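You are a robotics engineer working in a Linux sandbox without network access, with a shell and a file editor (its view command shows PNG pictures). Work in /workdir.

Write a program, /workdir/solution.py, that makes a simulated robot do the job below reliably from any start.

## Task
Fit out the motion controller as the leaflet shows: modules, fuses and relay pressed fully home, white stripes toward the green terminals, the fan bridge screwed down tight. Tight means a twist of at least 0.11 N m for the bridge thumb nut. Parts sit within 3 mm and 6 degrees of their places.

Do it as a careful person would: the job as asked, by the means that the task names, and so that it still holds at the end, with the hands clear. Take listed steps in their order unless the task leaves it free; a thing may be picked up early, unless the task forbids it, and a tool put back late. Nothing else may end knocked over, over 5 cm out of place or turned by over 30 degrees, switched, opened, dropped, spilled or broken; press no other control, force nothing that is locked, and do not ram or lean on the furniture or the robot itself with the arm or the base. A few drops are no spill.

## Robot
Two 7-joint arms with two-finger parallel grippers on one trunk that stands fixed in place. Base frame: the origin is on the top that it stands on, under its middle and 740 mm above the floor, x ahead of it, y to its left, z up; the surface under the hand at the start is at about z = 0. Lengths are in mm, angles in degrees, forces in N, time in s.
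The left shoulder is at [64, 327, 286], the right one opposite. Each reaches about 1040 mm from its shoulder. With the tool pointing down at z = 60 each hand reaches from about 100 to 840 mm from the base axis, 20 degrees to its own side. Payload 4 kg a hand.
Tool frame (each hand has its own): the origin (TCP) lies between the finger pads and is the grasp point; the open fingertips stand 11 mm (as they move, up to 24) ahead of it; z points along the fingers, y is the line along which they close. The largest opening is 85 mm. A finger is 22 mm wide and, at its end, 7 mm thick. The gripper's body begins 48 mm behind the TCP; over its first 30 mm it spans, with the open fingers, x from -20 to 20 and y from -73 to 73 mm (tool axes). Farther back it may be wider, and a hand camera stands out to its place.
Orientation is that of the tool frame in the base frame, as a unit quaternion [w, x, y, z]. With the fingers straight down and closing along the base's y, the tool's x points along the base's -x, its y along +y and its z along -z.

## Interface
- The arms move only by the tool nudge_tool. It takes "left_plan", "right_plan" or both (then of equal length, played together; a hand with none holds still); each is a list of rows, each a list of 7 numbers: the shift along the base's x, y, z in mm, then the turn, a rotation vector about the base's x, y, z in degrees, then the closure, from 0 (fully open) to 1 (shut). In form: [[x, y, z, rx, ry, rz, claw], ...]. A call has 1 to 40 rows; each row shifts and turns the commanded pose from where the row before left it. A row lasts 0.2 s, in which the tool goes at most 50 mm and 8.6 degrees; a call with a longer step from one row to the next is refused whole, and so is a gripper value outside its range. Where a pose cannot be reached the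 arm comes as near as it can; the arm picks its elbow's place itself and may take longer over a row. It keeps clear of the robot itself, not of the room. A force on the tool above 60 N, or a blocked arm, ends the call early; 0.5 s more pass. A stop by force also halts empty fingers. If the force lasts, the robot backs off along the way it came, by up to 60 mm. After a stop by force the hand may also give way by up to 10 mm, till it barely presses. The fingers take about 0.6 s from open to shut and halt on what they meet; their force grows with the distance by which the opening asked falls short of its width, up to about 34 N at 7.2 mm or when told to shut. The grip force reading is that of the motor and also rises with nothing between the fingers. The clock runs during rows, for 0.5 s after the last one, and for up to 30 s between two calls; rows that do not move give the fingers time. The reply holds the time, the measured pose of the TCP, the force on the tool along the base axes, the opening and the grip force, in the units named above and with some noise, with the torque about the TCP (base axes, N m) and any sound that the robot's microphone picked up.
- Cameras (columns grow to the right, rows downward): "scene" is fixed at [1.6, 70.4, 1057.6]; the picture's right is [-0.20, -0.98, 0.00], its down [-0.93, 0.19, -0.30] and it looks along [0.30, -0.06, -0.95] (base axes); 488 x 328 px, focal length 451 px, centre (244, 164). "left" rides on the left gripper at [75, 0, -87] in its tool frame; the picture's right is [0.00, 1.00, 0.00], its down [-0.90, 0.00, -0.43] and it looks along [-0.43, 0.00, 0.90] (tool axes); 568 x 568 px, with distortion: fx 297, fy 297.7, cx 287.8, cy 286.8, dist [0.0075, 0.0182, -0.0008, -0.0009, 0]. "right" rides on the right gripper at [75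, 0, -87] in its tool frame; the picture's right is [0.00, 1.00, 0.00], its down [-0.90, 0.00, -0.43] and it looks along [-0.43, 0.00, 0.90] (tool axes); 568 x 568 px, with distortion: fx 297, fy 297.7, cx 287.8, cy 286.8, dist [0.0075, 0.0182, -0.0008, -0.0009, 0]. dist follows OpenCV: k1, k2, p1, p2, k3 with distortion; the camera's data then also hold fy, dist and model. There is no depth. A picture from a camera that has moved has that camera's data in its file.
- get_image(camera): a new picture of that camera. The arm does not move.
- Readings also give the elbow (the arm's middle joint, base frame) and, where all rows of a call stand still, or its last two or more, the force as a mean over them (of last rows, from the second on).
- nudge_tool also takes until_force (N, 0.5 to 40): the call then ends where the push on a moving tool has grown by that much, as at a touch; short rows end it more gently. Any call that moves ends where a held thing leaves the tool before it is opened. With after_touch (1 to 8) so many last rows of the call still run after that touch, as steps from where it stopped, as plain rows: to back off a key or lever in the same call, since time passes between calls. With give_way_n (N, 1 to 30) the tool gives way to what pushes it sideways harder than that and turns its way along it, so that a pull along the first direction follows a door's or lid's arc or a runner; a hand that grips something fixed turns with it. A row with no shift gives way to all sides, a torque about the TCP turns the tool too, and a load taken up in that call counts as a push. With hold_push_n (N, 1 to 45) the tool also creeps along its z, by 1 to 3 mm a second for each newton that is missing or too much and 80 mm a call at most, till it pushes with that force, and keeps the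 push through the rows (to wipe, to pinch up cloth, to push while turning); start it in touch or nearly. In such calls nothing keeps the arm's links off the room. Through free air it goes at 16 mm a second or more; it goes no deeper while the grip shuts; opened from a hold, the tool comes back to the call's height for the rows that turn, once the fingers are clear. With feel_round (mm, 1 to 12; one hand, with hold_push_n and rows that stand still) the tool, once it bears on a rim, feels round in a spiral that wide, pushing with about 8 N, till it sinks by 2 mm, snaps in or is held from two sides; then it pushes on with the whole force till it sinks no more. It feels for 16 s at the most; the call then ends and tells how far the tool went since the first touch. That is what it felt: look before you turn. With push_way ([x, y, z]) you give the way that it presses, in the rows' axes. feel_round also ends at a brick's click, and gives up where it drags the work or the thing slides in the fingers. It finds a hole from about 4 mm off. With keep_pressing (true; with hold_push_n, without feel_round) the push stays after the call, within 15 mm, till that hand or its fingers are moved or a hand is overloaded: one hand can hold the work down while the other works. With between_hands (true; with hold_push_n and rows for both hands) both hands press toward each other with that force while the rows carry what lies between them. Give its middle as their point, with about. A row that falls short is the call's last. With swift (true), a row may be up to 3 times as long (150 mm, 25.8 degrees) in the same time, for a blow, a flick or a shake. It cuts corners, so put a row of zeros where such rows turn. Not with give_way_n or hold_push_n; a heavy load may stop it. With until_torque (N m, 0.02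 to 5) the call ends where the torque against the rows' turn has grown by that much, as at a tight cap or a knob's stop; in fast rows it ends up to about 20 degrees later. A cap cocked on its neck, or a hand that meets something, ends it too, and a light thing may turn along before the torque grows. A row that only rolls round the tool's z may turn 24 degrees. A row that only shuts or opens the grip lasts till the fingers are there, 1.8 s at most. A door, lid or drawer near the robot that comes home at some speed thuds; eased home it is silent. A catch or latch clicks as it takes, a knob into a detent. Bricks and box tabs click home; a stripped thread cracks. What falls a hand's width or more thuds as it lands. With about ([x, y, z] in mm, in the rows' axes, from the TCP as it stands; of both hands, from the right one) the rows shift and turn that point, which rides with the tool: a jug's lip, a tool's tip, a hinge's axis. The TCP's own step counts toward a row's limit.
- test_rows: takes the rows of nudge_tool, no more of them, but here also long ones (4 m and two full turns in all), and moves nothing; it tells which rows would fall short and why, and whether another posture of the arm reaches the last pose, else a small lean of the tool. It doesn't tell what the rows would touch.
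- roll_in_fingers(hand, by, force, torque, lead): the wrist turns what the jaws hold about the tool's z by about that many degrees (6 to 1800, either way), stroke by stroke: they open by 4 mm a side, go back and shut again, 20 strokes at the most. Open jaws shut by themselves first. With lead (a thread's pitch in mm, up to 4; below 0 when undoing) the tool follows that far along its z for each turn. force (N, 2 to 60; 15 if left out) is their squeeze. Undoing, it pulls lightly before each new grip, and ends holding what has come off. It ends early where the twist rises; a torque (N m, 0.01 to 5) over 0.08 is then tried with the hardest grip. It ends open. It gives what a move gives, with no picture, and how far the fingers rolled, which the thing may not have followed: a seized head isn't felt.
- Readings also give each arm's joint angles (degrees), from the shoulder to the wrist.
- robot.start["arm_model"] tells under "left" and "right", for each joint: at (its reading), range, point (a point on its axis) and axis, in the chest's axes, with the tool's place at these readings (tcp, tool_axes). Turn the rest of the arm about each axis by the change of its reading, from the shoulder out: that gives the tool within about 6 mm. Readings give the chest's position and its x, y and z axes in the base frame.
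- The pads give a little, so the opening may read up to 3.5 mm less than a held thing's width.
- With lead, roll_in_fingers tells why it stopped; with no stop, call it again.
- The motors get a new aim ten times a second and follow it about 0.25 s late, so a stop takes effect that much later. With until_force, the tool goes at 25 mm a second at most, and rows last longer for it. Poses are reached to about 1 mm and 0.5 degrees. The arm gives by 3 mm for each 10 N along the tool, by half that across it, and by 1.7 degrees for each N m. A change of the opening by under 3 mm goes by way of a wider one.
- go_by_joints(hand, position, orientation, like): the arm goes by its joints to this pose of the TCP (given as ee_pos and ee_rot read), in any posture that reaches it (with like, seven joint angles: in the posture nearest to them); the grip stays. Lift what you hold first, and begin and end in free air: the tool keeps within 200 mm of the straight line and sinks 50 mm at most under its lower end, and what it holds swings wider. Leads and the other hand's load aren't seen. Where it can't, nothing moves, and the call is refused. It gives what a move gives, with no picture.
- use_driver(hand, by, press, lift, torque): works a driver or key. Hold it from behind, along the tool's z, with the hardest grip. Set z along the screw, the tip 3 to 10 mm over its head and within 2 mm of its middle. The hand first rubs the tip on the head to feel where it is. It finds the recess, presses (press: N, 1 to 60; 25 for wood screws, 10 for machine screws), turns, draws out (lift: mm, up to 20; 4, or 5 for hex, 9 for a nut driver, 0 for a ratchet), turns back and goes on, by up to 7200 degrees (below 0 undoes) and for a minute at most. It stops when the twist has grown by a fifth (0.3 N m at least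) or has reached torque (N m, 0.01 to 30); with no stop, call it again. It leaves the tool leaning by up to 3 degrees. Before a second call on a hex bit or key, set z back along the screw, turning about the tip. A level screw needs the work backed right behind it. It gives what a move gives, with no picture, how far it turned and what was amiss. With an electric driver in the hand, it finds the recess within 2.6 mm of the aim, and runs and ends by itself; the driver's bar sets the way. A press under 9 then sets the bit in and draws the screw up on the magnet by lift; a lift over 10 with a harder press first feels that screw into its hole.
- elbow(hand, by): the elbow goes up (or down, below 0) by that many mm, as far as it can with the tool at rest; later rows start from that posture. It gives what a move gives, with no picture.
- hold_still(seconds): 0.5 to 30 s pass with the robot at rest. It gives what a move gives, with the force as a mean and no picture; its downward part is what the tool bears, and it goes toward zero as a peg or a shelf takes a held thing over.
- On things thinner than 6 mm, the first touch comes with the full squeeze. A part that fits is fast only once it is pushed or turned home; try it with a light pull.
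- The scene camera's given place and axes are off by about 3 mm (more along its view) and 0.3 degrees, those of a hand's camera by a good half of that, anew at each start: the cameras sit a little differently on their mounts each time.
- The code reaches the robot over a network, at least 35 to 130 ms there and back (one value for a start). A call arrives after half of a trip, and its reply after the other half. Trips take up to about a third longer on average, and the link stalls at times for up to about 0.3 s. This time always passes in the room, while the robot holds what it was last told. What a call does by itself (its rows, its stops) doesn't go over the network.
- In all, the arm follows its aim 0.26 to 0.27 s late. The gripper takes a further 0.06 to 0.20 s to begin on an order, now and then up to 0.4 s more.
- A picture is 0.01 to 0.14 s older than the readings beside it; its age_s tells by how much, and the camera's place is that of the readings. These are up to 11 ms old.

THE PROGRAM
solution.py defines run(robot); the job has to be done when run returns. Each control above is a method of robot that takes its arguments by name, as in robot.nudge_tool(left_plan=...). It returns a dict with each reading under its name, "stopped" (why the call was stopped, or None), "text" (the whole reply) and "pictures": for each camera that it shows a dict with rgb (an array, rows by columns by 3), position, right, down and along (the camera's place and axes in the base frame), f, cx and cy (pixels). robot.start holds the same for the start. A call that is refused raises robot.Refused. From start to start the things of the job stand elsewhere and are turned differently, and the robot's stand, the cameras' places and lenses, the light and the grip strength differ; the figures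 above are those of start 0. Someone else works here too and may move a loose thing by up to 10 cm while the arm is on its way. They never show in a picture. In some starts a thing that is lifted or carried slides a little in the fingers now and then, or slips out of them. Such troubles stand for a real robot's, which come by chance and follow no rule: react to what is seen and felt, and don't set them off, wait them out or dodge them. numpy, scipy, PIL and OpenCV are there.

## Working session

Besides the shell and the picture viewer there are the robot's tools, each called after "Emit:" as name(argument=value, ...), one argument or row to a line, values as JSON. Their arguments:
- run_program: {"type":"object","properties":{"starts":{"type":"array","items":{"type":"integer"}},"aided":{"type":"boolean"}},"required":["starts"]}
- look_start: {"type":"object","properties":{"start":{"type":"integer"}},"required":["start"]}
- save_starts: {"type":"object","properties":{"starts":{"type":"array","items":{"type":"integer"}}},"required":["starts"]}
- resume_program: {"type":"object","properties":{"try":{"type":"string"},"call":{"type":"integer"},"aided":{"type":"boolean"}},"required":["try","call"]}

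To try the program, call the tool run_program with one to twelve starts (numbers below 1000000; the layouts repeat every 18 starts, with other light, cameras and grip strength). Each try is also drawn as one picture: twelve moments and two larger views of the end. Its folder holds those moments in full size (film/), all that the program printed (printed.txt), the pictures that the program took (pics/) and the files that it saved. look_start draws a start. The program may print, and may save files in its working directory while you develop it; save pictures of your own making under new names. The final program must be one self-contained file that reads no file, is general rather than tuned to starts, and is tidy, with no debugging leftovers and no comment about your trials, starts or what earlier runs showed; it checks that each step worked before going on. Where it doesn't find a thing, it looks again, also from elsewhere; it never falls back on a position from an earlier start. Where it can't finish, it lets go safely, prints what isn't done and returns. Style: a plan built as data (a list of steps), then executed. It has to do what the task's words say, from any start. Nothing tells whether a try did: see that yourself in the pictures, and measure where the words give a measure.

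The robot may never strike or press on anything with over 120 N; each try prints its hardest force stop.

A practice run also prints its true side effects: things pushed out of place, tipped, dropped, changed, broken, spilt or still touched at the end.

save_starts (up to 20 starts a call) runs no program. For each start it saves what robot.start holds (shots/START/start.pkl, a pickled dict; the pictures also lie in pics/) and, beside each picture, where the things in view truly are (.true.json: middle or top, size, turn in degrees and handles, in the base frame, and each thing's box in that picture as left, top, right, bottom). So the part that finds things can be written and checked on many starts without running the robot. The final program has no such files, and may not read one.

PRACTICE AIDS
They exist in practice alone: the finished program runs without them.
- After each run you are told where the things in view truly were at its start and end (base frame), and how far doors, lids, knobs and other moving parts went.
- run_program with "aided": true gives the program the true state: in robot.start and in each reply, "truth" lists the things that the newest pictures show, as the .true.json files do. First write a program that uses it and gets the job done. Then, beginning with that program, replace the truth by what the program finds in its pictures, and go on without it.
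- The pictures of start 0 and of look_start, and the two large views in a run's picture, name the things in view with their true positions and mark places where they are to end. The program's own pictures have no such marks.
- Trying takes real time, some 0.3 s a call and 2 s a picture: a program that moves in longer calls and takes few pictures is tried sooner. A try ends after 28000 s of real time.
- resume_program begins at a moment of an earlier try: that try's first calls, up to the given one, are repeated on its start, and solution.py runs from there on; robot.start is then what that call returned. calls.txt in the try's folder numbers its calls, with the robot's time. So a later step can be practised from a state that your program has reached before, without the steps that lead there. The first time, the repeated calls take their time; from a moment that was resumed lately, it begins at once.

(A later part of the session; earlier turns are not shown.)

```bash
cd /workdir; ls; wc -l src/*.py tools/*; cat src/a_geometry.py src/b_arms.py
```

```text
__pycache__
devlib.py
lib.py
pics
runs
shots
solution.py
src
start0
tmp
tools
     89 src/a_geometry.py
    152 src/b_arms.py
    239 src/c_shapes.py
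    247 src/d_vision.py
    330 src/e_finding.py
    116 src/f_world.py
    188 src/g_routes.py
    123 src/h_hands.py
    147 src/i_looking.py
    215 src/j_handling.py
     93 src/k_plan.py
      0 tools/__pycache__
     72 tools/ba.py
      2 tools/build.sh
     64 tools/data.py
     48 tools/dev.py
      2 tools/dev.sh
     93 tools/hooks.py
     51 tools/kin.py
     13 tools/montage.py
     37 tools/replay.py
   2321 total
"""Fits out the motion controller: drivers, relay, fuses, modules, spacers, fan bridge and thumb nuts.

Lengths are in mm, angles in degrees, forces in N. Poses are 4 x 4 matrices.
"""
import contextlib
import copy
import itertools
from collections.abc import Callable
from dataclasses import dataclass, field, replace
from functools import cache, cached_property

import cv2
import numpy as np
from scipy.spatial import ConvexHull
from scipy.spatial.transform import Rotation

cv2.setNumThreads(1)
HANDS = ("left", "right")
X, Y, Z = np.eye(3)


class Failed(Exception):
    """A step did not work out; the message tells what was seen or felt."""


class Lost(Failed):
    """A thing is not where it was last seen."""


# ---------------------------------------------------------------- geometry

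def unit(v):
    return v / np.linalg.norm(v, axis=-1, keepdims=True)


def pose(place=(0, 0, 0), axes=np.eye(3)):
    T = np.eye(4)
    T[:3, :3], T[:3, 3] = axes, place
    return T


def shift(x=0.0, y=0.0, z=0.0):
    return pose((x, y, z))


def turn(axis, degrees=1.0):
    return pose(axes=cv2.Rodrigues(np.radians(degrees) * np.asarray(axis, float))[0])


def inv(T):
    return pose(-T[:3, :3].T @ T[:3, 3], T[:3, :3].T)


def carry(T, points):
    return np.asarray(points) @ T[:3, :3].T + T[:3, 3]


def turned_about(T, point, rotvec):
    return shift(*point) @ turn(rotvec) @ shift(*-np.asarray(point)) @ T


def rotvec(axes):
    return Rotation.from_matrix(axes).as_rotvec(degrees=True)


def angle(a, b):
    return np.degrees(np.arccos(np.clip(np.dot(unit(a), unit(b)), -1, 1)))


def gap(A, B):
    """Distance and angle between two poses."""
    cosine = (np.trace(A[:3, :3].T @ B[:3, :3]) - 1) / 2
    return np.linalg.norm(A[:3, 3] - B[:3, 3]), np.degrees(np.arccos(np.clip(cosine, -1, 1)))


def swing(a, b):
    """The shortest turn from direction a to direction b, as a rotation vector."""
    axis = np.cross(a, b)
    return axis / (np.linalg.norm(axis) + 1e-12) * angle(a, b)


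def box_points(low, high, step):
    """Points on the faces of a box."""
    ticks = [np.linspace(a, b, max(2, int(np.ceil((b - a) / step)) + 1)) for a, b in zip(low, high)]
    grid = np.stack(np.meshgrid(*ticks, indexing="ij"), -1).reshape(-1, 3)
    return grid[((grid == low) | (grid == high)).any(1)]


DOWN = turn(Y, 180)


# ---------------------------------------------------------------- arms and what they must keep clear of

FULL_OPENING = 85.0


def tip_reach(opening):
    """How far the fingertips stand ahead of the TCP."""
    return float(np.interp(opening, (0, 10, 20, 30, 40, 60, 85), (24.2, 24.3, 24.0, 23.4, 22.4, 18.8, 11.0)))


def finger_boxes(opening):
    """Pads, finger backs and knuckles in the tool frame, as (low corner, high corner)."""
    tip, half = tip_reach(opening), opening / 2
    boxes = []
    for width, thick, back, front in ((11, 7.5, 18, 0), (11, 14, 38, 18), (18, 32, 62, 38)):
        boxes.append(((-width, half, tip - back), (width, half + thick, tip - front)))
        boxes.append(((-width, -half - thick, tip - back), (width, -half, tip - front)))
    return boxes


BODY_BOXES = (((-20, -73, -78), (20, 73, -40)), ((-42, -60, -140), (42, 60, -78)), ((40, -25, -125), (100, 25, -78)))
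BODY_POINTS = np.vstack([box_points(*box, 12) for box in BODY_BOXES] + [box_points((-48, -48, -360), (48, 48, -140), 24)])


@cache
def finger_points(opening):
    return np.vstack([box_points(*box, 4 if k < 4 else 6) for k, box in enumerate(finger_boxes(opening))])


class Relief:
    """Height of whatever stands on the table, on a grid of 1 mm."""

    CORNER, SIZE = np.array([-150, -850]), (1000, 1700)

    def __init__(self, heights=None):
        self.heights = np.zeros(self.SIZE, np.float32) if heights is None else heights

    def add(self, shape, T):
        """Raises the outline of each of the shape's solids to its top."""
        for _, outline, *levels in shape.solids:
            points = carry(T, [(*corner, level) for corner in outline for level in levels])
            hull = cv2.convexHull(np.round(points[:, 1::-1] - self.CORNER[::-1]).astype(np.int32))
            col, row, cols, rows = np.maximum(cv2.boundingRect(hull), 0)
            patch = self.heights[row:row + rows, col:col + cols]
            if patch.size:
                mask = cv2.fillConvexPoly(np.zeros(patch.shape, np.uint8), np.int32(hull - (col, row)), 1)
                np.maximum(patch, mask * np.float32(points[:, 2].max()), out=patch)

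    def grown(self, margin):
        return Relief(cv2.dilate(self.heights, np.ones((2 * margin + 1,) * 2, np.uint8)))

    def under(self, points):
        cells = np.clip(np.rint(points[..., :2] - self.CORNER).astype(int), 0, np.subtract(self.SIZE, 1))
        return self.heights[cells[..., 0], cells[..., 1]]

    def clearance(self, points):
        return np.min(points[..., 2] - self.under(points), -1)


class Room:
    """What a hand keeps clear of: closely with its fingers, more widely with its body."""

    def __init__(self, relief, margin=2):
        self.tight, self.wide = relief.grown(margin), relief.grown(4 * margin)

    def cost(self, T, opening):
        """Grows as the hand comes near to things; infinite where it does not fit."""
        body = self.wide.clearance(carry(T, BODY_POINTS))
        fits = body > 4 and self.tight.clearance(carry(T, finger_points(round(opening)))) > 0
        return 120 / body if fits else np.inf

    def headroom(self, T, load=np.zeros((1, 3))):
        """The least height of the open hand and its load over what is under them."""
        return self.wide.clearance(carry(T, np.vstack([BODY_POINTS, finger_points(0)[::3], finger_points(85)[::3], load])))


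class Arm:
    """Kinematics of one arm, taken as a ball shoulder, an elbow and a ball wrist."""

    SWIVELS = np.arange(-60, 61, 10)

    def __init__(self, model, chest):
        self.limits = np.array(model["range"])
        points, axes = np.array(model["point"]) + chest, unit(np.array(model["axis"]))
        T, upright_points, upright_axes = np.eye(4), [], []
        for point, axis, reading in zip(points, axes, model["at"]):
            upright_points.append(carry(T, point))
            upright_axes.append(T[:3, :3] @ axis)
            T = T @ turned_about(np.eye(4), point, -reading * axis)
        tool = T @ pose(np.array(model["tcp"]) + chest, np.array(model["tool_axes"]).T)
        self.signs = np.sign(np.sum(upright_axes, 1))
        self.shoulder = np.append(upright_points[0][:2], upright_points[1][2])
        self.upper, self.fore, self.hand = np.diff([upright_points[k][2] for k in (1, 3, 5)] + [tool[2, 3]])
        self.flange = np.round(tool[:3, :3])

    def forward(self, joints):
        """Tool pose, elbow and wrist."""
        q = np.asarray(joints) * self.signs
        T = shift(*self.shoulder) @ turn(Z, q[0]) @ turn(Y, q[1]) @ turn(Z, q[2]) @ shift(z=self.upper)
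        elbow = T[:3, 3]
        T = T @ turn(Y, q[3]) @ shift(z=self.fore)
        return T @ turn(Z, q[4]) @ turn(Y, q[5]) @ turn(Z, q[6]) @ pose(self.hand * Z, self.flange), elbow, T[:3, 3]

    def postures(self, T):
        """Joint angles for each swivel of the elbow and each flip of shoulder and wrist, with their strain."""
        line = T[:3, 3] - self.hand * T[:3, 2] - self.shoulder
        length = np.linalg.norm(line)
        cosine = (length ** 2 - self.upper ** 2 - self.fore ** 2) / (2 * self.upper * self.fore)
        if not -0.81 < cosine < 0.97:
            return np.zeros((4 * len(self.SWIVELS), 7)), np.full(4 * len(self.SWIVELS), np.inf)
        bend, along = np.degrees(np.arccos(cosine)), line / length
        up = unit(Z - along * along[2])
        foot = (self.upper ** 2 - self.fore ** 2 + length ** 2) / (2 * length)
        swivel = np.radians(self.SWIVELS)[:, None]
        elbow = foot * along + np.sqrt(self.upper ** 2 - foot ** 2) * (np.cos(swivel) * up + np.sin(swivel) * np.cross(along, up))
        upper = elbow / self.upper
        hinge = unit(np.cross(upper, line))
        shoulder = np.stack([np.cross(hinge, upper), hinge, upper], 2)
        wrist = (shoulder @ turn(Y, bend)[:3, :3]).transpose(0, 2, 1) @ T[:3, :3] @ self.flange.T
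        joints = np.vstack([np.c_[a, np.full(len(a), bend), b] for a in self.ball(shoulder) for b in self.ball(wrist)])
        joints = (joints * self.signs + 180) % 360 - 180
        room = np.minimum(joints - self.limits[:, 0], self.limits[:, 1] - joints)
        room[:, 3] *= 4
        room[:, 4] = np.minimum(room[:, 4], 145 - np.abs(joints[:, 4]))
        links = self.shoulder + np.linspace(elbow, np.broadcast_to(line, elbow.shape), 5)
        apart = np.minimum(np.linalg.norm(links[..., :2], axis=2).min(0) - 110,
                           np.linalg.norm(links[-1, :, :2] - self.shoulder[:2] * (1, -1), axis=1) - 150)
        room = np.minimum(room.min(1), np.tile(apart / 3, 4))
        strain = 2 * np.maximum(25 - room, 0) + 0.25 * np.tile(np.abs(self.SWIVELS), 4)
        strain += np.maximum(20 - np.abs(joints[:, 5]), 0) + 2 * max(42 - bend, 0)
        return joints, np.where(room > 6, strain, np.inf)

    @staticmethod
    def ball(M):
        a = np.degrees(np.c_[np.arctan2(M[:, 1, 2], M[:, 0, 2]), np.arccos(np.clip(M[:, 2, 2], -1, 1)),
                             np.arctan2(M[:, 2, 1], -M[:, 2, 0])])
        return a, a * (1, -1, 1) + (180, 0, 180)

    def course(self, poses):
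        """Postures at the first pose, with their strain when the tool goes on straight through the others."""
        first, strain = self.postures(poses[0])
        last = first
        for T in poses[1:]:
            joints, more = self.postures(T)
            steps = np.abs(last[:, None] - joints[None])
            steps = steps[..., 3:].max(2) + 0.5 * steps[..., :3].max(2) + np.where(np.isfinite(more), 0, 1e3)
            nearest = steps.argmin(1)
            strain = np.where(steps.min(1) < 60, np.maximum(strain, more[nearest]), np.inf)
            last = joints[nearest]
        return first, strainwc: tools/__pycache__: Is a directory
```

```bash
cd /workdir; cat src/c_shapes.py src/d_vision.py
```

```text
# ---------------------------------------------------------------- shapes

WOOD = np.array([0.70, 0.55, 0.39])

# Usual colour beside WOOD, with the spreads of its saturation, hue and brightness (all logarithmic).
PAINTS = {
    "red": ((0.44, 0.11, 0.08), 0.24, 0.08, 0.32), "purple": ((0.24, 0.12, 0.25), 0.22, 0.06, 0.34),
    "blue": ((0.24, 0.30, 0.43), 0.14, 0.03, 0.32), "navy": ((0.17, 0.22, 0.35), 0.16, 0.03, 0.36),
    "teal": ((0.16, 0.28, 0.25), 0.15, 0.03, 0.34), "yellow": ((0.76, 0.60, 0.22), 0.10, 0.035, 0.25),
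    "brass": ((0.52, 0.34, 0.13), 0.13, 0.04, 0.32), "grey": ((0.48, 0.43, 0.37), 0.035, 0.015, 0.30),
    "white": ((0.66, 0.60, 0.52), 0.04, 0.03, 0.28), "metal": ((0.62, 0.55, 0.46), 0.06, 0.04, 0.33),
    "black": ((0.20, 0.17, 0.15), 0.055, 0.035, 0.38), "lime": ((0.31, 0.50, 0.28), 0.13, 0.04, 0.35),
    "green": ((0.18, 0.29, 0.17), 0.10, 0.035, 0.28), "print": ((0.42, 0.38, 0.33), 0.035, 0.015, 0.30),
    "hole": ((0.22, 0.14, 0.07), 0.30, 0.08, 0.60), "walnut": ((0.43, 0.31, 0.21), 0.03, 0.015, 0.17),
    "wood": (WOOD, 0.04, 0.015, 0.17), "shadow": ((0.46, 0.35, 0.23), 0.045, 0.02, 0.35),
}
PAINT_NAMES = list(PAINTS)
PAINT_COLOURS = np.array([paint[0] for paint in PAINTS.values()])


def block(paint, size_x, size_y, bottom, top, at=(0, 0)):
    return paint, np.array([(1, -1), (1, 1), (-1, 1), (-1, -1)]) * (size_x, size_y) / 2 + at, bottom, top


def rounded(paint, size_x, size_y, radius, bottom, top, at=(0, 0)):
    around = np.radians(90 * np.arange(4)[:, None] + (0, 30, 60, 90))
    middles = np.array([(1, 1), (-1, 1), (-1, -1), (1, -1)])[:, None] * (size_x / 2 - radius, size_y / 2 - radius)
    return paint, (middles + radius * np.stack([np.cos(around), np.sin(around)], 2)).reshape(-1, 2) + at, bottom, top


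def disc(paint, diameter, bottom, top, at=(0, 0), sides=16):
    around = (np.arange(sides) + 0.5) * 2 * np.pi / sides
    return paint, np.c_[np.cos(around), np.sin(around)] * diameter / (1 + np.cos(np.pi / sides)) + at, bottom, top


class Shape:
    """Convex solids (paint, outline, bottom, top), stacked along z."""

    def __init__(self, *solids):
        self.solids = solids
        corners, self.faces, normals, owners, shades = [], [], [], [], []
        for number, (paint, outline, bottom, top) in enumerate(solids):
            n, first = len(outline), len(corners)
            corners += [(*point, height) for height in (bottom, top) for point in outline]
            faces = [(first + n + np.arange(n), Z), (first + np.arange(n), -Z)]
            for i in range(n if top - bottom > 0.1 else 0):
                j = (i + 1) % n
                faces.append((first + np.array([i, j, n + j, n + i]), unit(np.cross((*(outline[j] - outline[i]), 0), Z))))
            for face, normal in faces:
                self.faces.append(face)
                normals.append(normal)
                owners.append(number)
                shades.append((PAINT_NAMES.index(paint), bottom, top, *np.rint(normal * 1.4)))
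        self.corners, self.normals, self.owners = np.array(corners, float), np.array(normals), np.array(owners)
        self.offsets = np.sum(self.normals * self.corners[[face[0] for face in self.faces]], 1)
        shades, self.shades = np.unique(shades, axis=0, return_inverse=True)
        self.paints = shades[:, 0].astype(int)
        self.levels = np.array([solid[2:] for solid in solids], float)
        self.middles = np.array([solid[1].mean(0) for solid in solids])
        self.low, self.high = self.corners.min(0), self.corners.max(0)
        self.centre, self.radius = (self.low + self.high) / 2, np.linalg.norm(self.high - self.low) / 2

    def draw(self, eye, pixels, size):
        """Number of the face (from 1) seen at each pixel, given the eye and the corners' pixels."""
        apart = np.maximum(self.levels[:, 0] - eye[2], eye[2] - self.levels[:, 1])
        order = np.lexsort((-np.linalg.norm(self.middles - eye[:2], axis=1), -apart))
        facing = np.flatnonzero(self.normals @ eye > self.offsets)
        canvas, fixed = np.zeros(size, np.uint16), np.rint(np.clip(pixels, -2e4, 2e4) * 16).astype(np.int32)
        for face in facing[np.argsort(np.argsort(order)[self.owners[facing]], kind="stable")]:
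            cv2.fillConvexPoly(canvas, fixed[self.faces[face]], int(face) + 1, 8, 4)
        return canvas

    def nearness(self, eye, rays, faces):
        """Inverse depth of the given faces along the rays; 0 where there is no face."""
        height = self.offsets - self.normals @ eye
        planes = np.vstack([np.zeros(3), self.normals / np.minimum(height, -1e-3)[:, None]])
        limit = 1 / max(np.linalg.norm(eye - self.centre) - self.radius, 10)
        return np.clip(np.sum(planes[faces] * rays, -1), 0, 1.5 * limit).astype(np.float32)


def pin_rows(pitch, count):
    return [block("metal", 0.64, 0.64, 0, 6, (side * pitch / 2, 2.54 * (k - (count - 1) / 2)))
            for side in (-1, 1) for k in range(count)]


def module_shape(paint, size, pitch, pins, *top):
    return Shape(*pin_rows(pitch, pins), block("black", pitch + 2.3, 2.54 * pins, 6, 8.5), block(paint, *size, 8.5, 10.1),
                 block("white", size[0], 3.1, 10.1, 10.3, (0, (size[1] - 3.1) / 2)), *top)


def driver_shape(paint):
    fins = [block(paint, 1.3, 12.9, 13.5, 22.1, (2.7 * k, 0)) for k in range(-2, 3)]
    return module_shape(paint, (15.1, 20.6), 12.7, 8, block(paint, 12.1, 12.9, 10.3, 13.5), *fins)


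def fuse_shape(paint):
    blades = [block("metal", 5.25, 0.8, 0, 6.5, (x, 0)) for x in (-4.63, 4.63)]
    return Shape(*blades, block(paint, 18.7, 4.7, 6.5, 17.6), block(paint, 19.1, 5.8, 17.6, 20.3))


RELAY = Shape(*[block("metal", 0.8, 6.3, 0, 7, (x, y)) for x in (-7, 7) for y in (-5.2, 5.2)], block("grey", 23.8, 23.8, 7, 30.2),
              block("print", 15.5, 3.4, 30.2, 30.25, (0, 2.65)), block("print", 9.2, 3.4, 30.2, 30.25, (0, -2.65)))
PROCESSOR = module_shape("navy", (25.3, 50.4), 22.86, 18, block("metal", 17, 24, 10.3, 19, (0, 1)),
                         block("metal", 8.2, 6.3, 10.3, 13.3, (0, -22)))
RADIO = module_shape("teal", (22.5, 24.8), 20.32, 8, block("metal", 17, 14, 10.3, 19.1))
SPACER = Shape(disc("hole", 5.7, -0.05, 0), disc("brass", 12, 0, 29.9), disc("hole", 5.7, 29.9, 29.95))
NUT = Shape(disc("hole", 5.4, -0.1, -0.05), disc("brass", 9, -0.05, 0.1), disc("blue", 13, 0.1, 4.4), disc("blue", 21.2, 4.4, 15.9),
            disc("brass", 8.9, 15.9, 15.95), disc("hole", 5.5, 15.95, 16))
BRIDGE = Shape(rounded("white", 204, 43.8, 9, 0, 4), *[rounded("walnut", 29.5, 19.6, 3, 4, 4.05, (x, 0)) for x in (-55, 55)],
               *[disc("hole", 5.6, 4, 4.05, (x, 0)) for x in (-92, 92)], rounded("black", 40.6, 40.6, 4, 4.05, 14.9),
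               disc("black", 37, 14.9, 14.95), disc("white", 14.2, 14.95, 15))

BOARD_TOP, SOCKET_TOP, STUD_TOP, STUD_X, STUD_Y = 11.6, 20.1, 58.0, 92.0, 28.0
AXES_X = (-64, -32, 0, 32, 64)
SOCKETS = {  # middle and size
    **{f"axis {k + 1}": ((x, 28), (18.6, 23.9)) for k, x in enumerate(AXES_X)},
    "15 A": ((-78, -14), (19.5, 6)), "20 A": ((-78, -46), (19.5, 6)), "relay": ((-36, -32), (20, 21)),
    "processor": ((14, -32), (28.6, 48.7)), "radio": ((66, -32), (25.8, 23.5)),
}
TERMINALS = [Shape(block("lime", 22, 10, BOARD_TOP, 21.6, (x, 58)),
                   *[disc("white", 3.4, 21.6, 21.7, (x + 5 * k, 58), 8) for k in (-1.5, -0.5, 0.5, 1.5)]) for x in AXES_X]
COLOUR_BARS = [Shape(block("white", 18.3, 3.7, 12.1, 12.15, (x, 8.3)), block("purple", 16.6, 2.2, 12.15, 12.2, (x, 8.3))) for x in AXES_X]
SOCKET_SHAPES = {name: Shape(block("black", *size, BOARD_TOP, SOCKET_TOP, at)) for name, (at, size) in SOCKETS.items()}
MARKS = TERMINALS + COLOUR_BARS + list(SOCKET_SHAPES.values())
STUDS = Shape(*[disc("metal", 5, BOARD_TOP, STUD_TOP, (x, STUD_Y), 8) for x in (-STUD_X, STUD_X)])
BOARD = Shape(block("black", 204, 136, 0, 10), block("green", 200, 132, 10, BOARD_TOP),
              *[solid for shape in TERMINALS + list(SOCKET_SHAPES.values()) for solid in shape.solids])
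HOLDERS = (((-34, 58), 48.7, 28.6), ((47, 58), 25.8, 23.5), ((-75.5, 0), 20, 21), ((-30, -3.5), 6, 19.5), ((21, -3.5), 19.5, 6),
           ((72.5, -4), 23.9, 18.6), *[((x, -61.5), 18.6, 23.9) for x in (-72, -24, 24.3, 72.4)])
MODULE_TRAY = Shape(block("walnut", 200, 190, 0, 8), *[block("black", *size, 8, 16.5, at) for at, *size in HOLDERS])
FAN_TRAY = Shape(block("walnut", 170, 220, 0, 8), *[block("wood", 50, 8, 8, 16, (39, y)) for y in (-74, 74)],
                 *[disc("wood", 4, 8, 20, (-45, y), 8) for y in (24, 77)])


def hand_shape(opening):
    boxes = finger_boxes(opening) + [BODY_BOXES[0]]
    return Shape(*[block("black", *np.subtract(high, low)[:2], low[2], high[2], np.add(low, high)[:2] / 2) for low, high in boxes])


def sphere(count):
    heights, around = 1 - (2 * np.arange(count) + 1) / count, np.pi * (3 - 5 ** 0.5) * np.arange(count)
    return np.c_[np.sqrt(1 - heights ** 2)[:, None] * np.c_[np.cos(around), np.sin(around)], heights]


@dataclass(eq=False)
class Kind:
    """A sort of thing."""

    name: str
    shape: Shape
    paint: str  # the one that gives it away
    symmetry: int = 1  # the number of turns about z in which it looks alike
    tips: float = None  # height of the fingertips on it when it is fitted; any grasp will do if there is none
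    reversible: bool = False  # the same at both ends
    flat: bool = False

    SIGHTS, SAMPLES = sphere(260), 160

    @cached_property
    def looks(self):
        """For each line of sight: points spread over what is seen, their paints, and the area seen."""
        shape, size, looks = self.shape, 96, []
        distance, scale = 200 + shape.radius, 44 / shape.radius
        for sight in self.SIGHTS:
            axes = turn(swing(Z, -sight))[:3, :3]
            eye = shape.centre + distance * sight
            corners = (shape.corners - eye) @ axes
            faces = shape.draw(eye, corners[:, :2] / corners[:, 2:] * distance * scale + size / 2, (size, size)).ravel()
            seen = np.argsort(faces, kind="stable")[np.sum(faces == 0):]
            chosen = seen[((np.arange(self.SAMPLES) + 0.5) * len(seen) / self.SAMPLES).astype(int)]
            rays = np.c_[(np.c_[chosen % size, chosen // size] - size / 2) / (distance * scale), np.ones(len(chosen))] @ axes.T
            depth = np.clip(1 / (shape.nearness(eye, rays, faces[chosen]) + 1e-9), 200, distance + shape.radius)
            points = np.clip(eye + rays * depth[:, None], shape.low, shape.high) - shape.centre
            looks.append((points.astype(np.float32), shape.paints[shape.shades[faces[chosen] - 1]], len(seen) / scale ** 2))
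        return [np.array(column) for column in zip(*looks)]

    @cached_property
    def balance_point(self):
        bulk = [cv2.contourArea(np.float32(outline)) * (top - bottom) for _, outline, bottom, top in self.shape.solids]
        return np.average(np.c_[self.shape.middles, self.shape.levels.mean(1)], 0, bulk)

    def steadiness(self, T):
        """The lean at which it would tip over from that pose on a level top."""
        points = carry(T, self.shape.corners) - carry(T, self.balance_point)
        height = -points[:, 2].min()
        feet = cv2.convexHull(np.float32(points[points[:, 2] < 0.12 - height, :2]))
        return np.degrees(np.arctan2(cv2.pointPolygonTest(feet, (0, 0), True), height))

    @cached_property
    def rests(self):
        """The poses in which it lies still on the table, the upright one first."""
        rests = []
        for down in [] if self.flat else sorted(ConvexHull(self.shape.corners).equations[:, :3], key=lambda down: down[2]):
            T = self.plain(turn(swing(down + 1e-6 * X, -Z)))
            fresh = all(angle(twin[2, :3], rest[2, :3]) > 10 for twin in self.twins(T) for rest in rests)
            if fresh and self.steadiness(T) > 2.5:
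                rests.append(self.stood(T, np.zeros(3)))
        return rests or [np.eye(4)]

    def stood(self, T, place):
        """The pose shifted so that its middle is over the place and its lowest corner at the place's height."""
        return shift(*place - np.append(carry(T, self.shape.centre)[:2], carry(T, self.shape.corners)[:, 2].min())) @ T

    def flipped(self, T, axis):
        return T @ turned_about(np.eye(4), self.shape.centre, 180 * axis)

    def plain(self, T):
        """The same pose, but with the right end up and, for a round thing, spun till its x is level."""
        T = self.flipped(T, X) if self.reversible and T[2, 2] < 0 else T
        return T @ turn(Z, -np.degrees(np.arctan2(T[2, 0], T[2, 1]))) if self.symmetry == ROUND else T

    def settled(self, T, level):
        """The pose on that level, upright or at rest, that is nearest to this one."""
        T = self.plain(T)
        ups = [Z] + [twin[2, :3] for rest in self.rests for twin in self.twins(rest)]
        up = T[:3, :3] @ min(ups, key=lambda up: angle(up, T[2, :3]))
        return self.stood(turn(swing(up, Z)) @ T, np.append(carry(T, self.shape.centre)[:2], level))

    def twins(self, T):
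        return [T @ turn(Z, 360 * k / self.symmetry) for k in range(self.symmetry)]


ROUND = 12
KINDS = {kind.name: kind for kind in (
    Kind("controller", BOARD, "green", flat=True),
    Kind("module tray", MODULE_TRAY, "walnut", flat=True),
    Kind("fan tray", FAN_TRAY, "walnut", flat=True),
    Kind("red driver", driver_shape("red"), "red", tips=12),
    Kind("purple driver", driver_shape("purple"), "purple", tips=12),
    Kind("relay", RELAY, "grey", tips=16),
    Kind("yellow fuse", fuse_shape("yellow"), "yellow", 2),
    Kind("blue fuse", fuse_shape("blue"), "blue", 2),
    Kind("radio", RADIO, "teal", tips=11.6),
    Kind("processor", PROCESSOR, "navy", tips=11.6),
    Kind("spacer", SPACER, "brass", ROUND, tips=17, reversible=True),
    Kind("fan bridge", BRIDGE, "white", 2, tips=5.8),
    Kind("thumb nut", NUT, "blue", ROUND, tips=6))}


# ---------------------------------------------------------------- pictures

MOUNT = pose((75, 0, -87), np.c_[Y, unit(np.array([-0.9026, 0, -0.4305])), unit(np.array([-0.4305, 0, 0.9026]))])


class Camera:
    """A hand's camera: its lens, its place on the tool, its colour cast and its blur."""

    def __init__(self, picture):
        self.focal, self.middle = np.array([picture["f"], picture.get("fy", picture["f"])]), np.array([picture["cx"], picture["cy"]])
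        self.distortion = np.array(picture.get("dist", np.zeros(5)), float)
        self.size = picture["rgb"].shape[:2]
        matrix = np.array([[self.focal[0], 0, self.middle[0]], [0, self.focal[1], self.middle[1]], [0, 0, 1]])
        grid = np.indices(self.size)[::-1].reshape(2, -1).T.astype(np.float32)
        flat = cv2.undistortPoints(grid[:, None], matrix, self.distortion).reshape(*self.size, 2)
        self.rays = np.dstack([flat, np.ones(self.size, np.float32)])
        self.mount, self.gain, self.blur = MOUNT.copy(), np.full(3, 1 / 255), 0.8

    def balance(self, pictures):
        """Sets the gain so that the commonest colour, the table's, comes out as WOOD."""
        pixels = np.vstack([rgb[:self.size[0] // 2:4, ::4].reshape(-1, 3) for rgb in pictures]) + 1.0
        pixels = pixels[(pixels[:, 0] > 1.1 * pixels[:, 2]) & (pixels[:, 0] > pixels[:, 1]) & (pixels[:, 1] > 40)]
        pixels = pixels[pixels[:, 1] > np.percentile(pixels[:, 1], 40)]
        self.gain = WOOD / np.median(pixels, 0)

    def project(self, points):
        flat = points[..., :2] / np.maximum(points[..., 2:], 1)
        x, y = np.clip(flat[..., 0], -2, 2), np.clip(flat[..., 1], -2, 2)
        k1, k2, p1, p2, k3 = self.distortion.tolist()
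        r2 = np.minimum(x * x + y * y, 2)
        radial = 1 + r2 * (k1 + r2 * (k2 + r2 * k3))
        bend = np.stack([2 * p1 * x * y + p2 * (r2 + 2 * x * x), p1 * (r2 + 2 * y * y) + 2 * p2 * x * y], -1)
        return (flat * radial[..., None] + bend) * self.focal.astype(flat.dtype) + self.middle.astype(flat.dtype)


class View:
    """A picture with the pose of the tool that took it, and the nearness of whatever blocks the sight in it."""

    def __init__(self, camera, rgb, tool):
        self.camera, self.rgb, self.tool, self.whole = camera, rgb, tool, (0, 0, *camera.size[::-1])
        self.hidden = np.zeros(camera.size, np.float16)

    def behind(self, blockers):
        """The same view with these (shape, pose) blocking the sight as well."""
        view = copy.copy(self)
        view.hidden = self.hidden.copy()
        for shape, T in blockers:
            window = self.window(carry(T, shape.corners), 2, 1)
            if window:
                nearness = cv2.dilate(self.draw(shape, T, window, 1)[1], np.ones((3, 3), np.uint8))
                np.maximum(cut(view.hidden, window), nearness, out=cut(view.hidden, window))
        return view

    @property
    def eye(self):
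        return self.tool @ self.camera.mount

    def project(self, points):
        return self.camera.project(carry(inv(self.eye), points))

    def sees(self, points, border=0):
        points = carry(inv(self.eye), points)
        pixels = np.rint(self.camera.project(points)).astype(int)
        inside = np.clip(pixels, border, np.array(self.camera.size[::-1]) - 1 - border)
        free = self.hidden[inside[..., 1], inside[..., 0]] * points[..., 2] < 1
        return (inside == pixels).all(-1) & (points[..., 2] > 20) & free

    def window(self, points, margin, nearest=20):
        """Left, top, right and bottom of the part of the picture round the points, or None."""
        pixels = self.project(points)
        low = np.maximum(np.floor(pixels.min(0)) - margin, 0).astype(int)
        high = np.minimum(np.ceil(pixels.max(0)) + margin + 1, self.camera.size[::-1]).astype(int)
        ahead = carry(inv(self.eye), points)[:, 2].min() > nearest
        return (*low, *high) if ahead and np.all(high - low > margin + 4) else None

    def crop(self, window):
        return (cut(self.rgb, window) * self.camera.gain).astype(np.float32)

    def draw(self, shape, T, window, fine):
        """Faces of a shape, drawn so many times finer than the pixels, and their nearness at the pixels."""
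        local = inv(T) @ self.eye
        points = carry(inv(local), shape.corners)
        size = ((window[3] - window[1]) * fine, (window[2] - window[0]) * fine)
        if points[:, 2].min() < 1:
            return np.zeros(size, np.uint16), np.zeros((size[0] // fine, size[1] // fine), np.float32)
        faces = shape.draw(local[:3, 3], (self.camera.project(points) - window[:2] + 0.5) * fine - 0.5, size)
        rays = cut(self.camera.rays, window) @ local[:3, :3].T
        return faces, shape.nearness(local[:3, 3], rays, faces[fine // 2::fine, fine // 2::fine])


def cut(image, window):
    return image[window[1]:window[3], window[0]:window[2]]


def smooth(image, sigma):
    return cv2.GaussianBlur(image, (0, 0), sigma).reshape(image.shape) if sigma > 0.05 else image


def fill_in(image, known):
    """The image with its unknown pixels filled from the known ones round them."""
    both = np.dstack([image * known[..., None], known]).astype(np.float32)
    both = smooth(both, 1.2) + 1e-2 * smooth(both, 3) + 1e-4 * cv2.blur(both, (31, 31)) + 1e-7 * both.mean((0, 1))
    return both[..., :3] / (both[..., 3:] + 1e-12)


class Sketch:
    """A shape drawn over a picture, its faces coloured as the picture has them."""

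    def __init__(self, view, shape, T, soften=0.5, window=None):
        sigma = np.hypot(view.camera.blur, soften)
        self.view, self.shape, self.T = view, shape, T
        self.window = window or view.window(carry(T, shape.corners), int(3 * sigma) + 4)
        if self.window is None:
            return
        rows, cols = self.window[3] - self.window[1], self.window[2] - self.window[0]
        fine = 4 if rows * cols < 12000 else 2
        faces, nearness = view.draw(shape, T, self.window, fine)
        shades = np.append(0, shape.shades + 1)[faces]
        count = len(shape.paints) + 1
        pixel = (np.arange(rows * fine) // fine * cols)[:, None] + np.arange(cols * fine) // fine
        cover = np.bincount((pixel * count + shades).ravel(), minlength=rows * cols * count).reshape(rows, cols, count)
        used = np.flatnonzero(cover[..., 1:].any((0, 1)))
        if not len(used):
            self.window = None
            return
        self.cover, self.paints = smooth(cover[..., used + 1].astype(np.float32) / fine ** 2, sigma), shape.paints[used]
        self.inside = self.cover.sum(2)
        reach = np.ones((2 * int(1.5 * sigma) + 3,) * 2, np.uint8)
        self.nearness = np.where(nearness > 0, cv2.dilate(nearness, np.ones((3, 3), np.uint8)), cv2.dilate(nearness, reach))
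        behind = np.where(self.nearness > 0, self.nearness, nearness.max())
        self.free = (cut(view.hidden, self.window) < behind).astype(np.float32)
        if not self.free.all():
            self.free = cv2.erode(self.free, np.ones((2 * int(sigma) + 1,) * 2, np.uint8))
        self.image = smooth(view.crop(self.window), soften)

    def colour(self, behind=None, strict=False):
        """Colours the faces; strict keeps them to their paints. Returns how each pixel differs."""
        if behind is None:
            behind = fill_in(self.image, (self.inside < 0.03) * self.free)
        rest = (1 - self.inside)[..., None] * behind
        A = (self.cover * self.free[..., None]).reshape(-1, len(self.paints))
        paints = PAINT_COLOURS[self.paints]
        colours = np.linalg.solve(A.T @ A + 0.3 * np.eye(len(paints)), A.T @ (self.image - rest).reshape(-1, 3) + 0.25 * paints)
        if strict:
            light = np.clip(np.sum(colours * paints, 1) / np.sum(paints ** 2, 1), 0.35, 1.7)
            light = np.maximum(light, np.where(self.paints == PAINT_NAMES.index("white"), 0.55, 0))[:, None]
            colours = light * paints + np.clip(colours - light * paints, -0.04, 0.04)
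        self.colours = colours
        self.drawn = (self.cover @ colours.astype(np.float32) + rest).astype(np.float32)
        return self.image - self.drawn

    def equations(self, about, strict=False):
        """Normal equations for a small shift (mm) and turn (degrees) of the shape about a point."""
        error = self.colour(strict=strict)
        use = (self.nearness > 0) & (self.free > 0)
        if use.sum() < 20:
            return np.zeros((6, 6)), np.zeros(6)
        noise = max(np.median(np.sum(error[use] ** 2, 1)), 0.02 ** 2)
        slope = [cv2.Sobel(self.drawn, -1, *d, ksize=3, scale=f / 8) for d, f in zip(((1, 0), (0, 1)), self.view.camera.focal)]
        use &= (np.abs(slope[0]) + np.abs(slope[1])) @ np.ones(3, np.float32) > 0.5
        slope = [part[use] for part in slope]
        rays, near, eye, error = cut(self.view.camera.rays, self.window)[use], self.nearness[use][:, None], self.view.eye, error[use]
        arm = carry(eye, rays / near) - about
        J = 0
        for axis in (0, 1):
            push = (eye[:3, axis] - rays[:, axis:axis + 1] * eye[:3, 2]) * near
            J = J - slope[axis][:, :, None] * np.c_[push, np.cross(arm, push) * np.radians(1)][:, None]
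        weight = 1 / (noise + np.sum(error ** 2, 1) / 3) / 30
        weighted = (J * weight[:, None, None]).reshape(-1, 6)
        return weighted.T @ J.reshape(-1, 6), weighted.T @ error.ravel()


def nudged(T, about, step):
    return shift(*step[:3]) @ turned_about(T, about, step[3:])


def offset_from(T, reference, about):
    """The shift and turn about a point that take the reference to T."""
    change = T @ inv(reference)
    return np.r_[carry(change, about) - about, rotvec(change[:3, :3])]


LOOSE = (10, 10, 10, 20, 20, 20)
LEVEL = (10, 10, 10, 0.001, 0.001, 20)
FLAT = (10, 10, 0.001, 0.001, 0.001, 20)


def refine(views, shapes, T, spread=LOOSE, frame=np.eye(4), softens=(2, 2, 1.2, 1.2, 0.6, 0.6, 0.6), strict=False):
    """Fits the shapes' common pose to the views. Spread is the doubt about T along and about the frame's axes."""
    start, axes = T, np.kron(np.eye(2), frame[:3, :3])
    prior = axes @ np.diag(np.asarray(spread, float) ** -2) @ axes.T
    centre = np.mean([shape.centre for shape in shapes], 0)
    for soften in softens:
        about = carry(T, centre)
        H, g = prior.copy(), -prior @ offset_from(T, start, carry(start, centre))
        for view, shape in itertools.product(views, shapes):
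            sketch = Sketch(view, shape, T, soften)
            if sketch.window:
                more = sketch.equations(about, strict)
                H, g = H + more[0], g + more[1]
        step = np.linalg.solve(H, g)
        T = nudged(T, about, 1.2 * step / max(1, np.linalg.norm(step / (3, 3, 3, 10, 10, 10))))
    return T


def skew(v):
    return np.cross(np.eye(3), v)


def calibrate(views, shapes, T, softens=(3, 3, 2, 2, 1.2, 1.2, 0.6, 0.6, 0.6)):
    """Fits the board's pose on the table together with the mounts of the cameras that took the views."""
    cameras = list(dict.fromkeys(view.camera for view in views))
    spread = np.r_[(20, 20, 0.3, 0.01, 0.01, 20), np.tile((2, 2, 2, 0.4, 0.4, 0.4), len(cameras))]
    for soften in softens:
        about = T[:3, 3]
        offsets = [offset_from(camera.mount, MOUNT, MOUNT[:3, 3]) for camera in cameras]
        H = np.diag(spread ** -2.0)
        g = -H @ np.concatenate([(0, 0, T[2, 3], 0, 0, 0), *offsets])
        for view in views:
            link, axes, k = np.zeros((6, len(spread))), view.tool[:3, :3], 6 + 6 * cameras.index(view.camera)
            link[:, :6] = np.eye(6)
            link[:, k:k + 6] = -np.block([[axes, -np.radians(1) * skew(about - view.eye[:3, 3]) @ axes], [np.zeros((3, 3)), axes]])
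            A, b = np.zeros((6, 6)), np.zeros(6)
            for sketch in (Sketch(view, shape, T, soften) for shape in shapes):
                if sketch.window:
                    more = sketch.equations(about)
                    A, b = A + more[0], b + more[1]
            doubt = np.linalg.inv(np.eye(6) + A @ np.diag(np.square((0.1, 0.1, 0.1, 0.04, 0.04, 0.04))))
            H, g = H + link.T @ doubt @ A @ link, g + link.T @ doubt @ b
        step = np.linalg.solve(H, g)
        T = nudged(T, about, step[:6] * (1, 1, 1, 0, 0, 1))
        for k, camera in enumerate(cameras):
            camera.mount = nudged(camera.mount, camera.mount[:3, 3], step[6 + 6 * k:12 + 6 * k])
    return T


def judge_blur(views, shapes, T):
    """Sets each camera's blur to the one with which the shapes match best."""
    for camera in dict.fromkeys(view.camera for view in views):
        errors = {}
        for camera.blur in (0.4, 0.7, 1.0, 1.4, 1.9):
            sketches = [Sketch(view, shape, T, window=view.window(carry(T, shape.corners), 8))
                        for view in views if view.camera is camera for shape in shapes]
            errors[camera.blur] = sum(np.sum(np.abs(s.colour(strict=True)).sum(2) * s.free) for s in sketches if s.window)
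        camera.blur = min(errors, key=errors.get)
```

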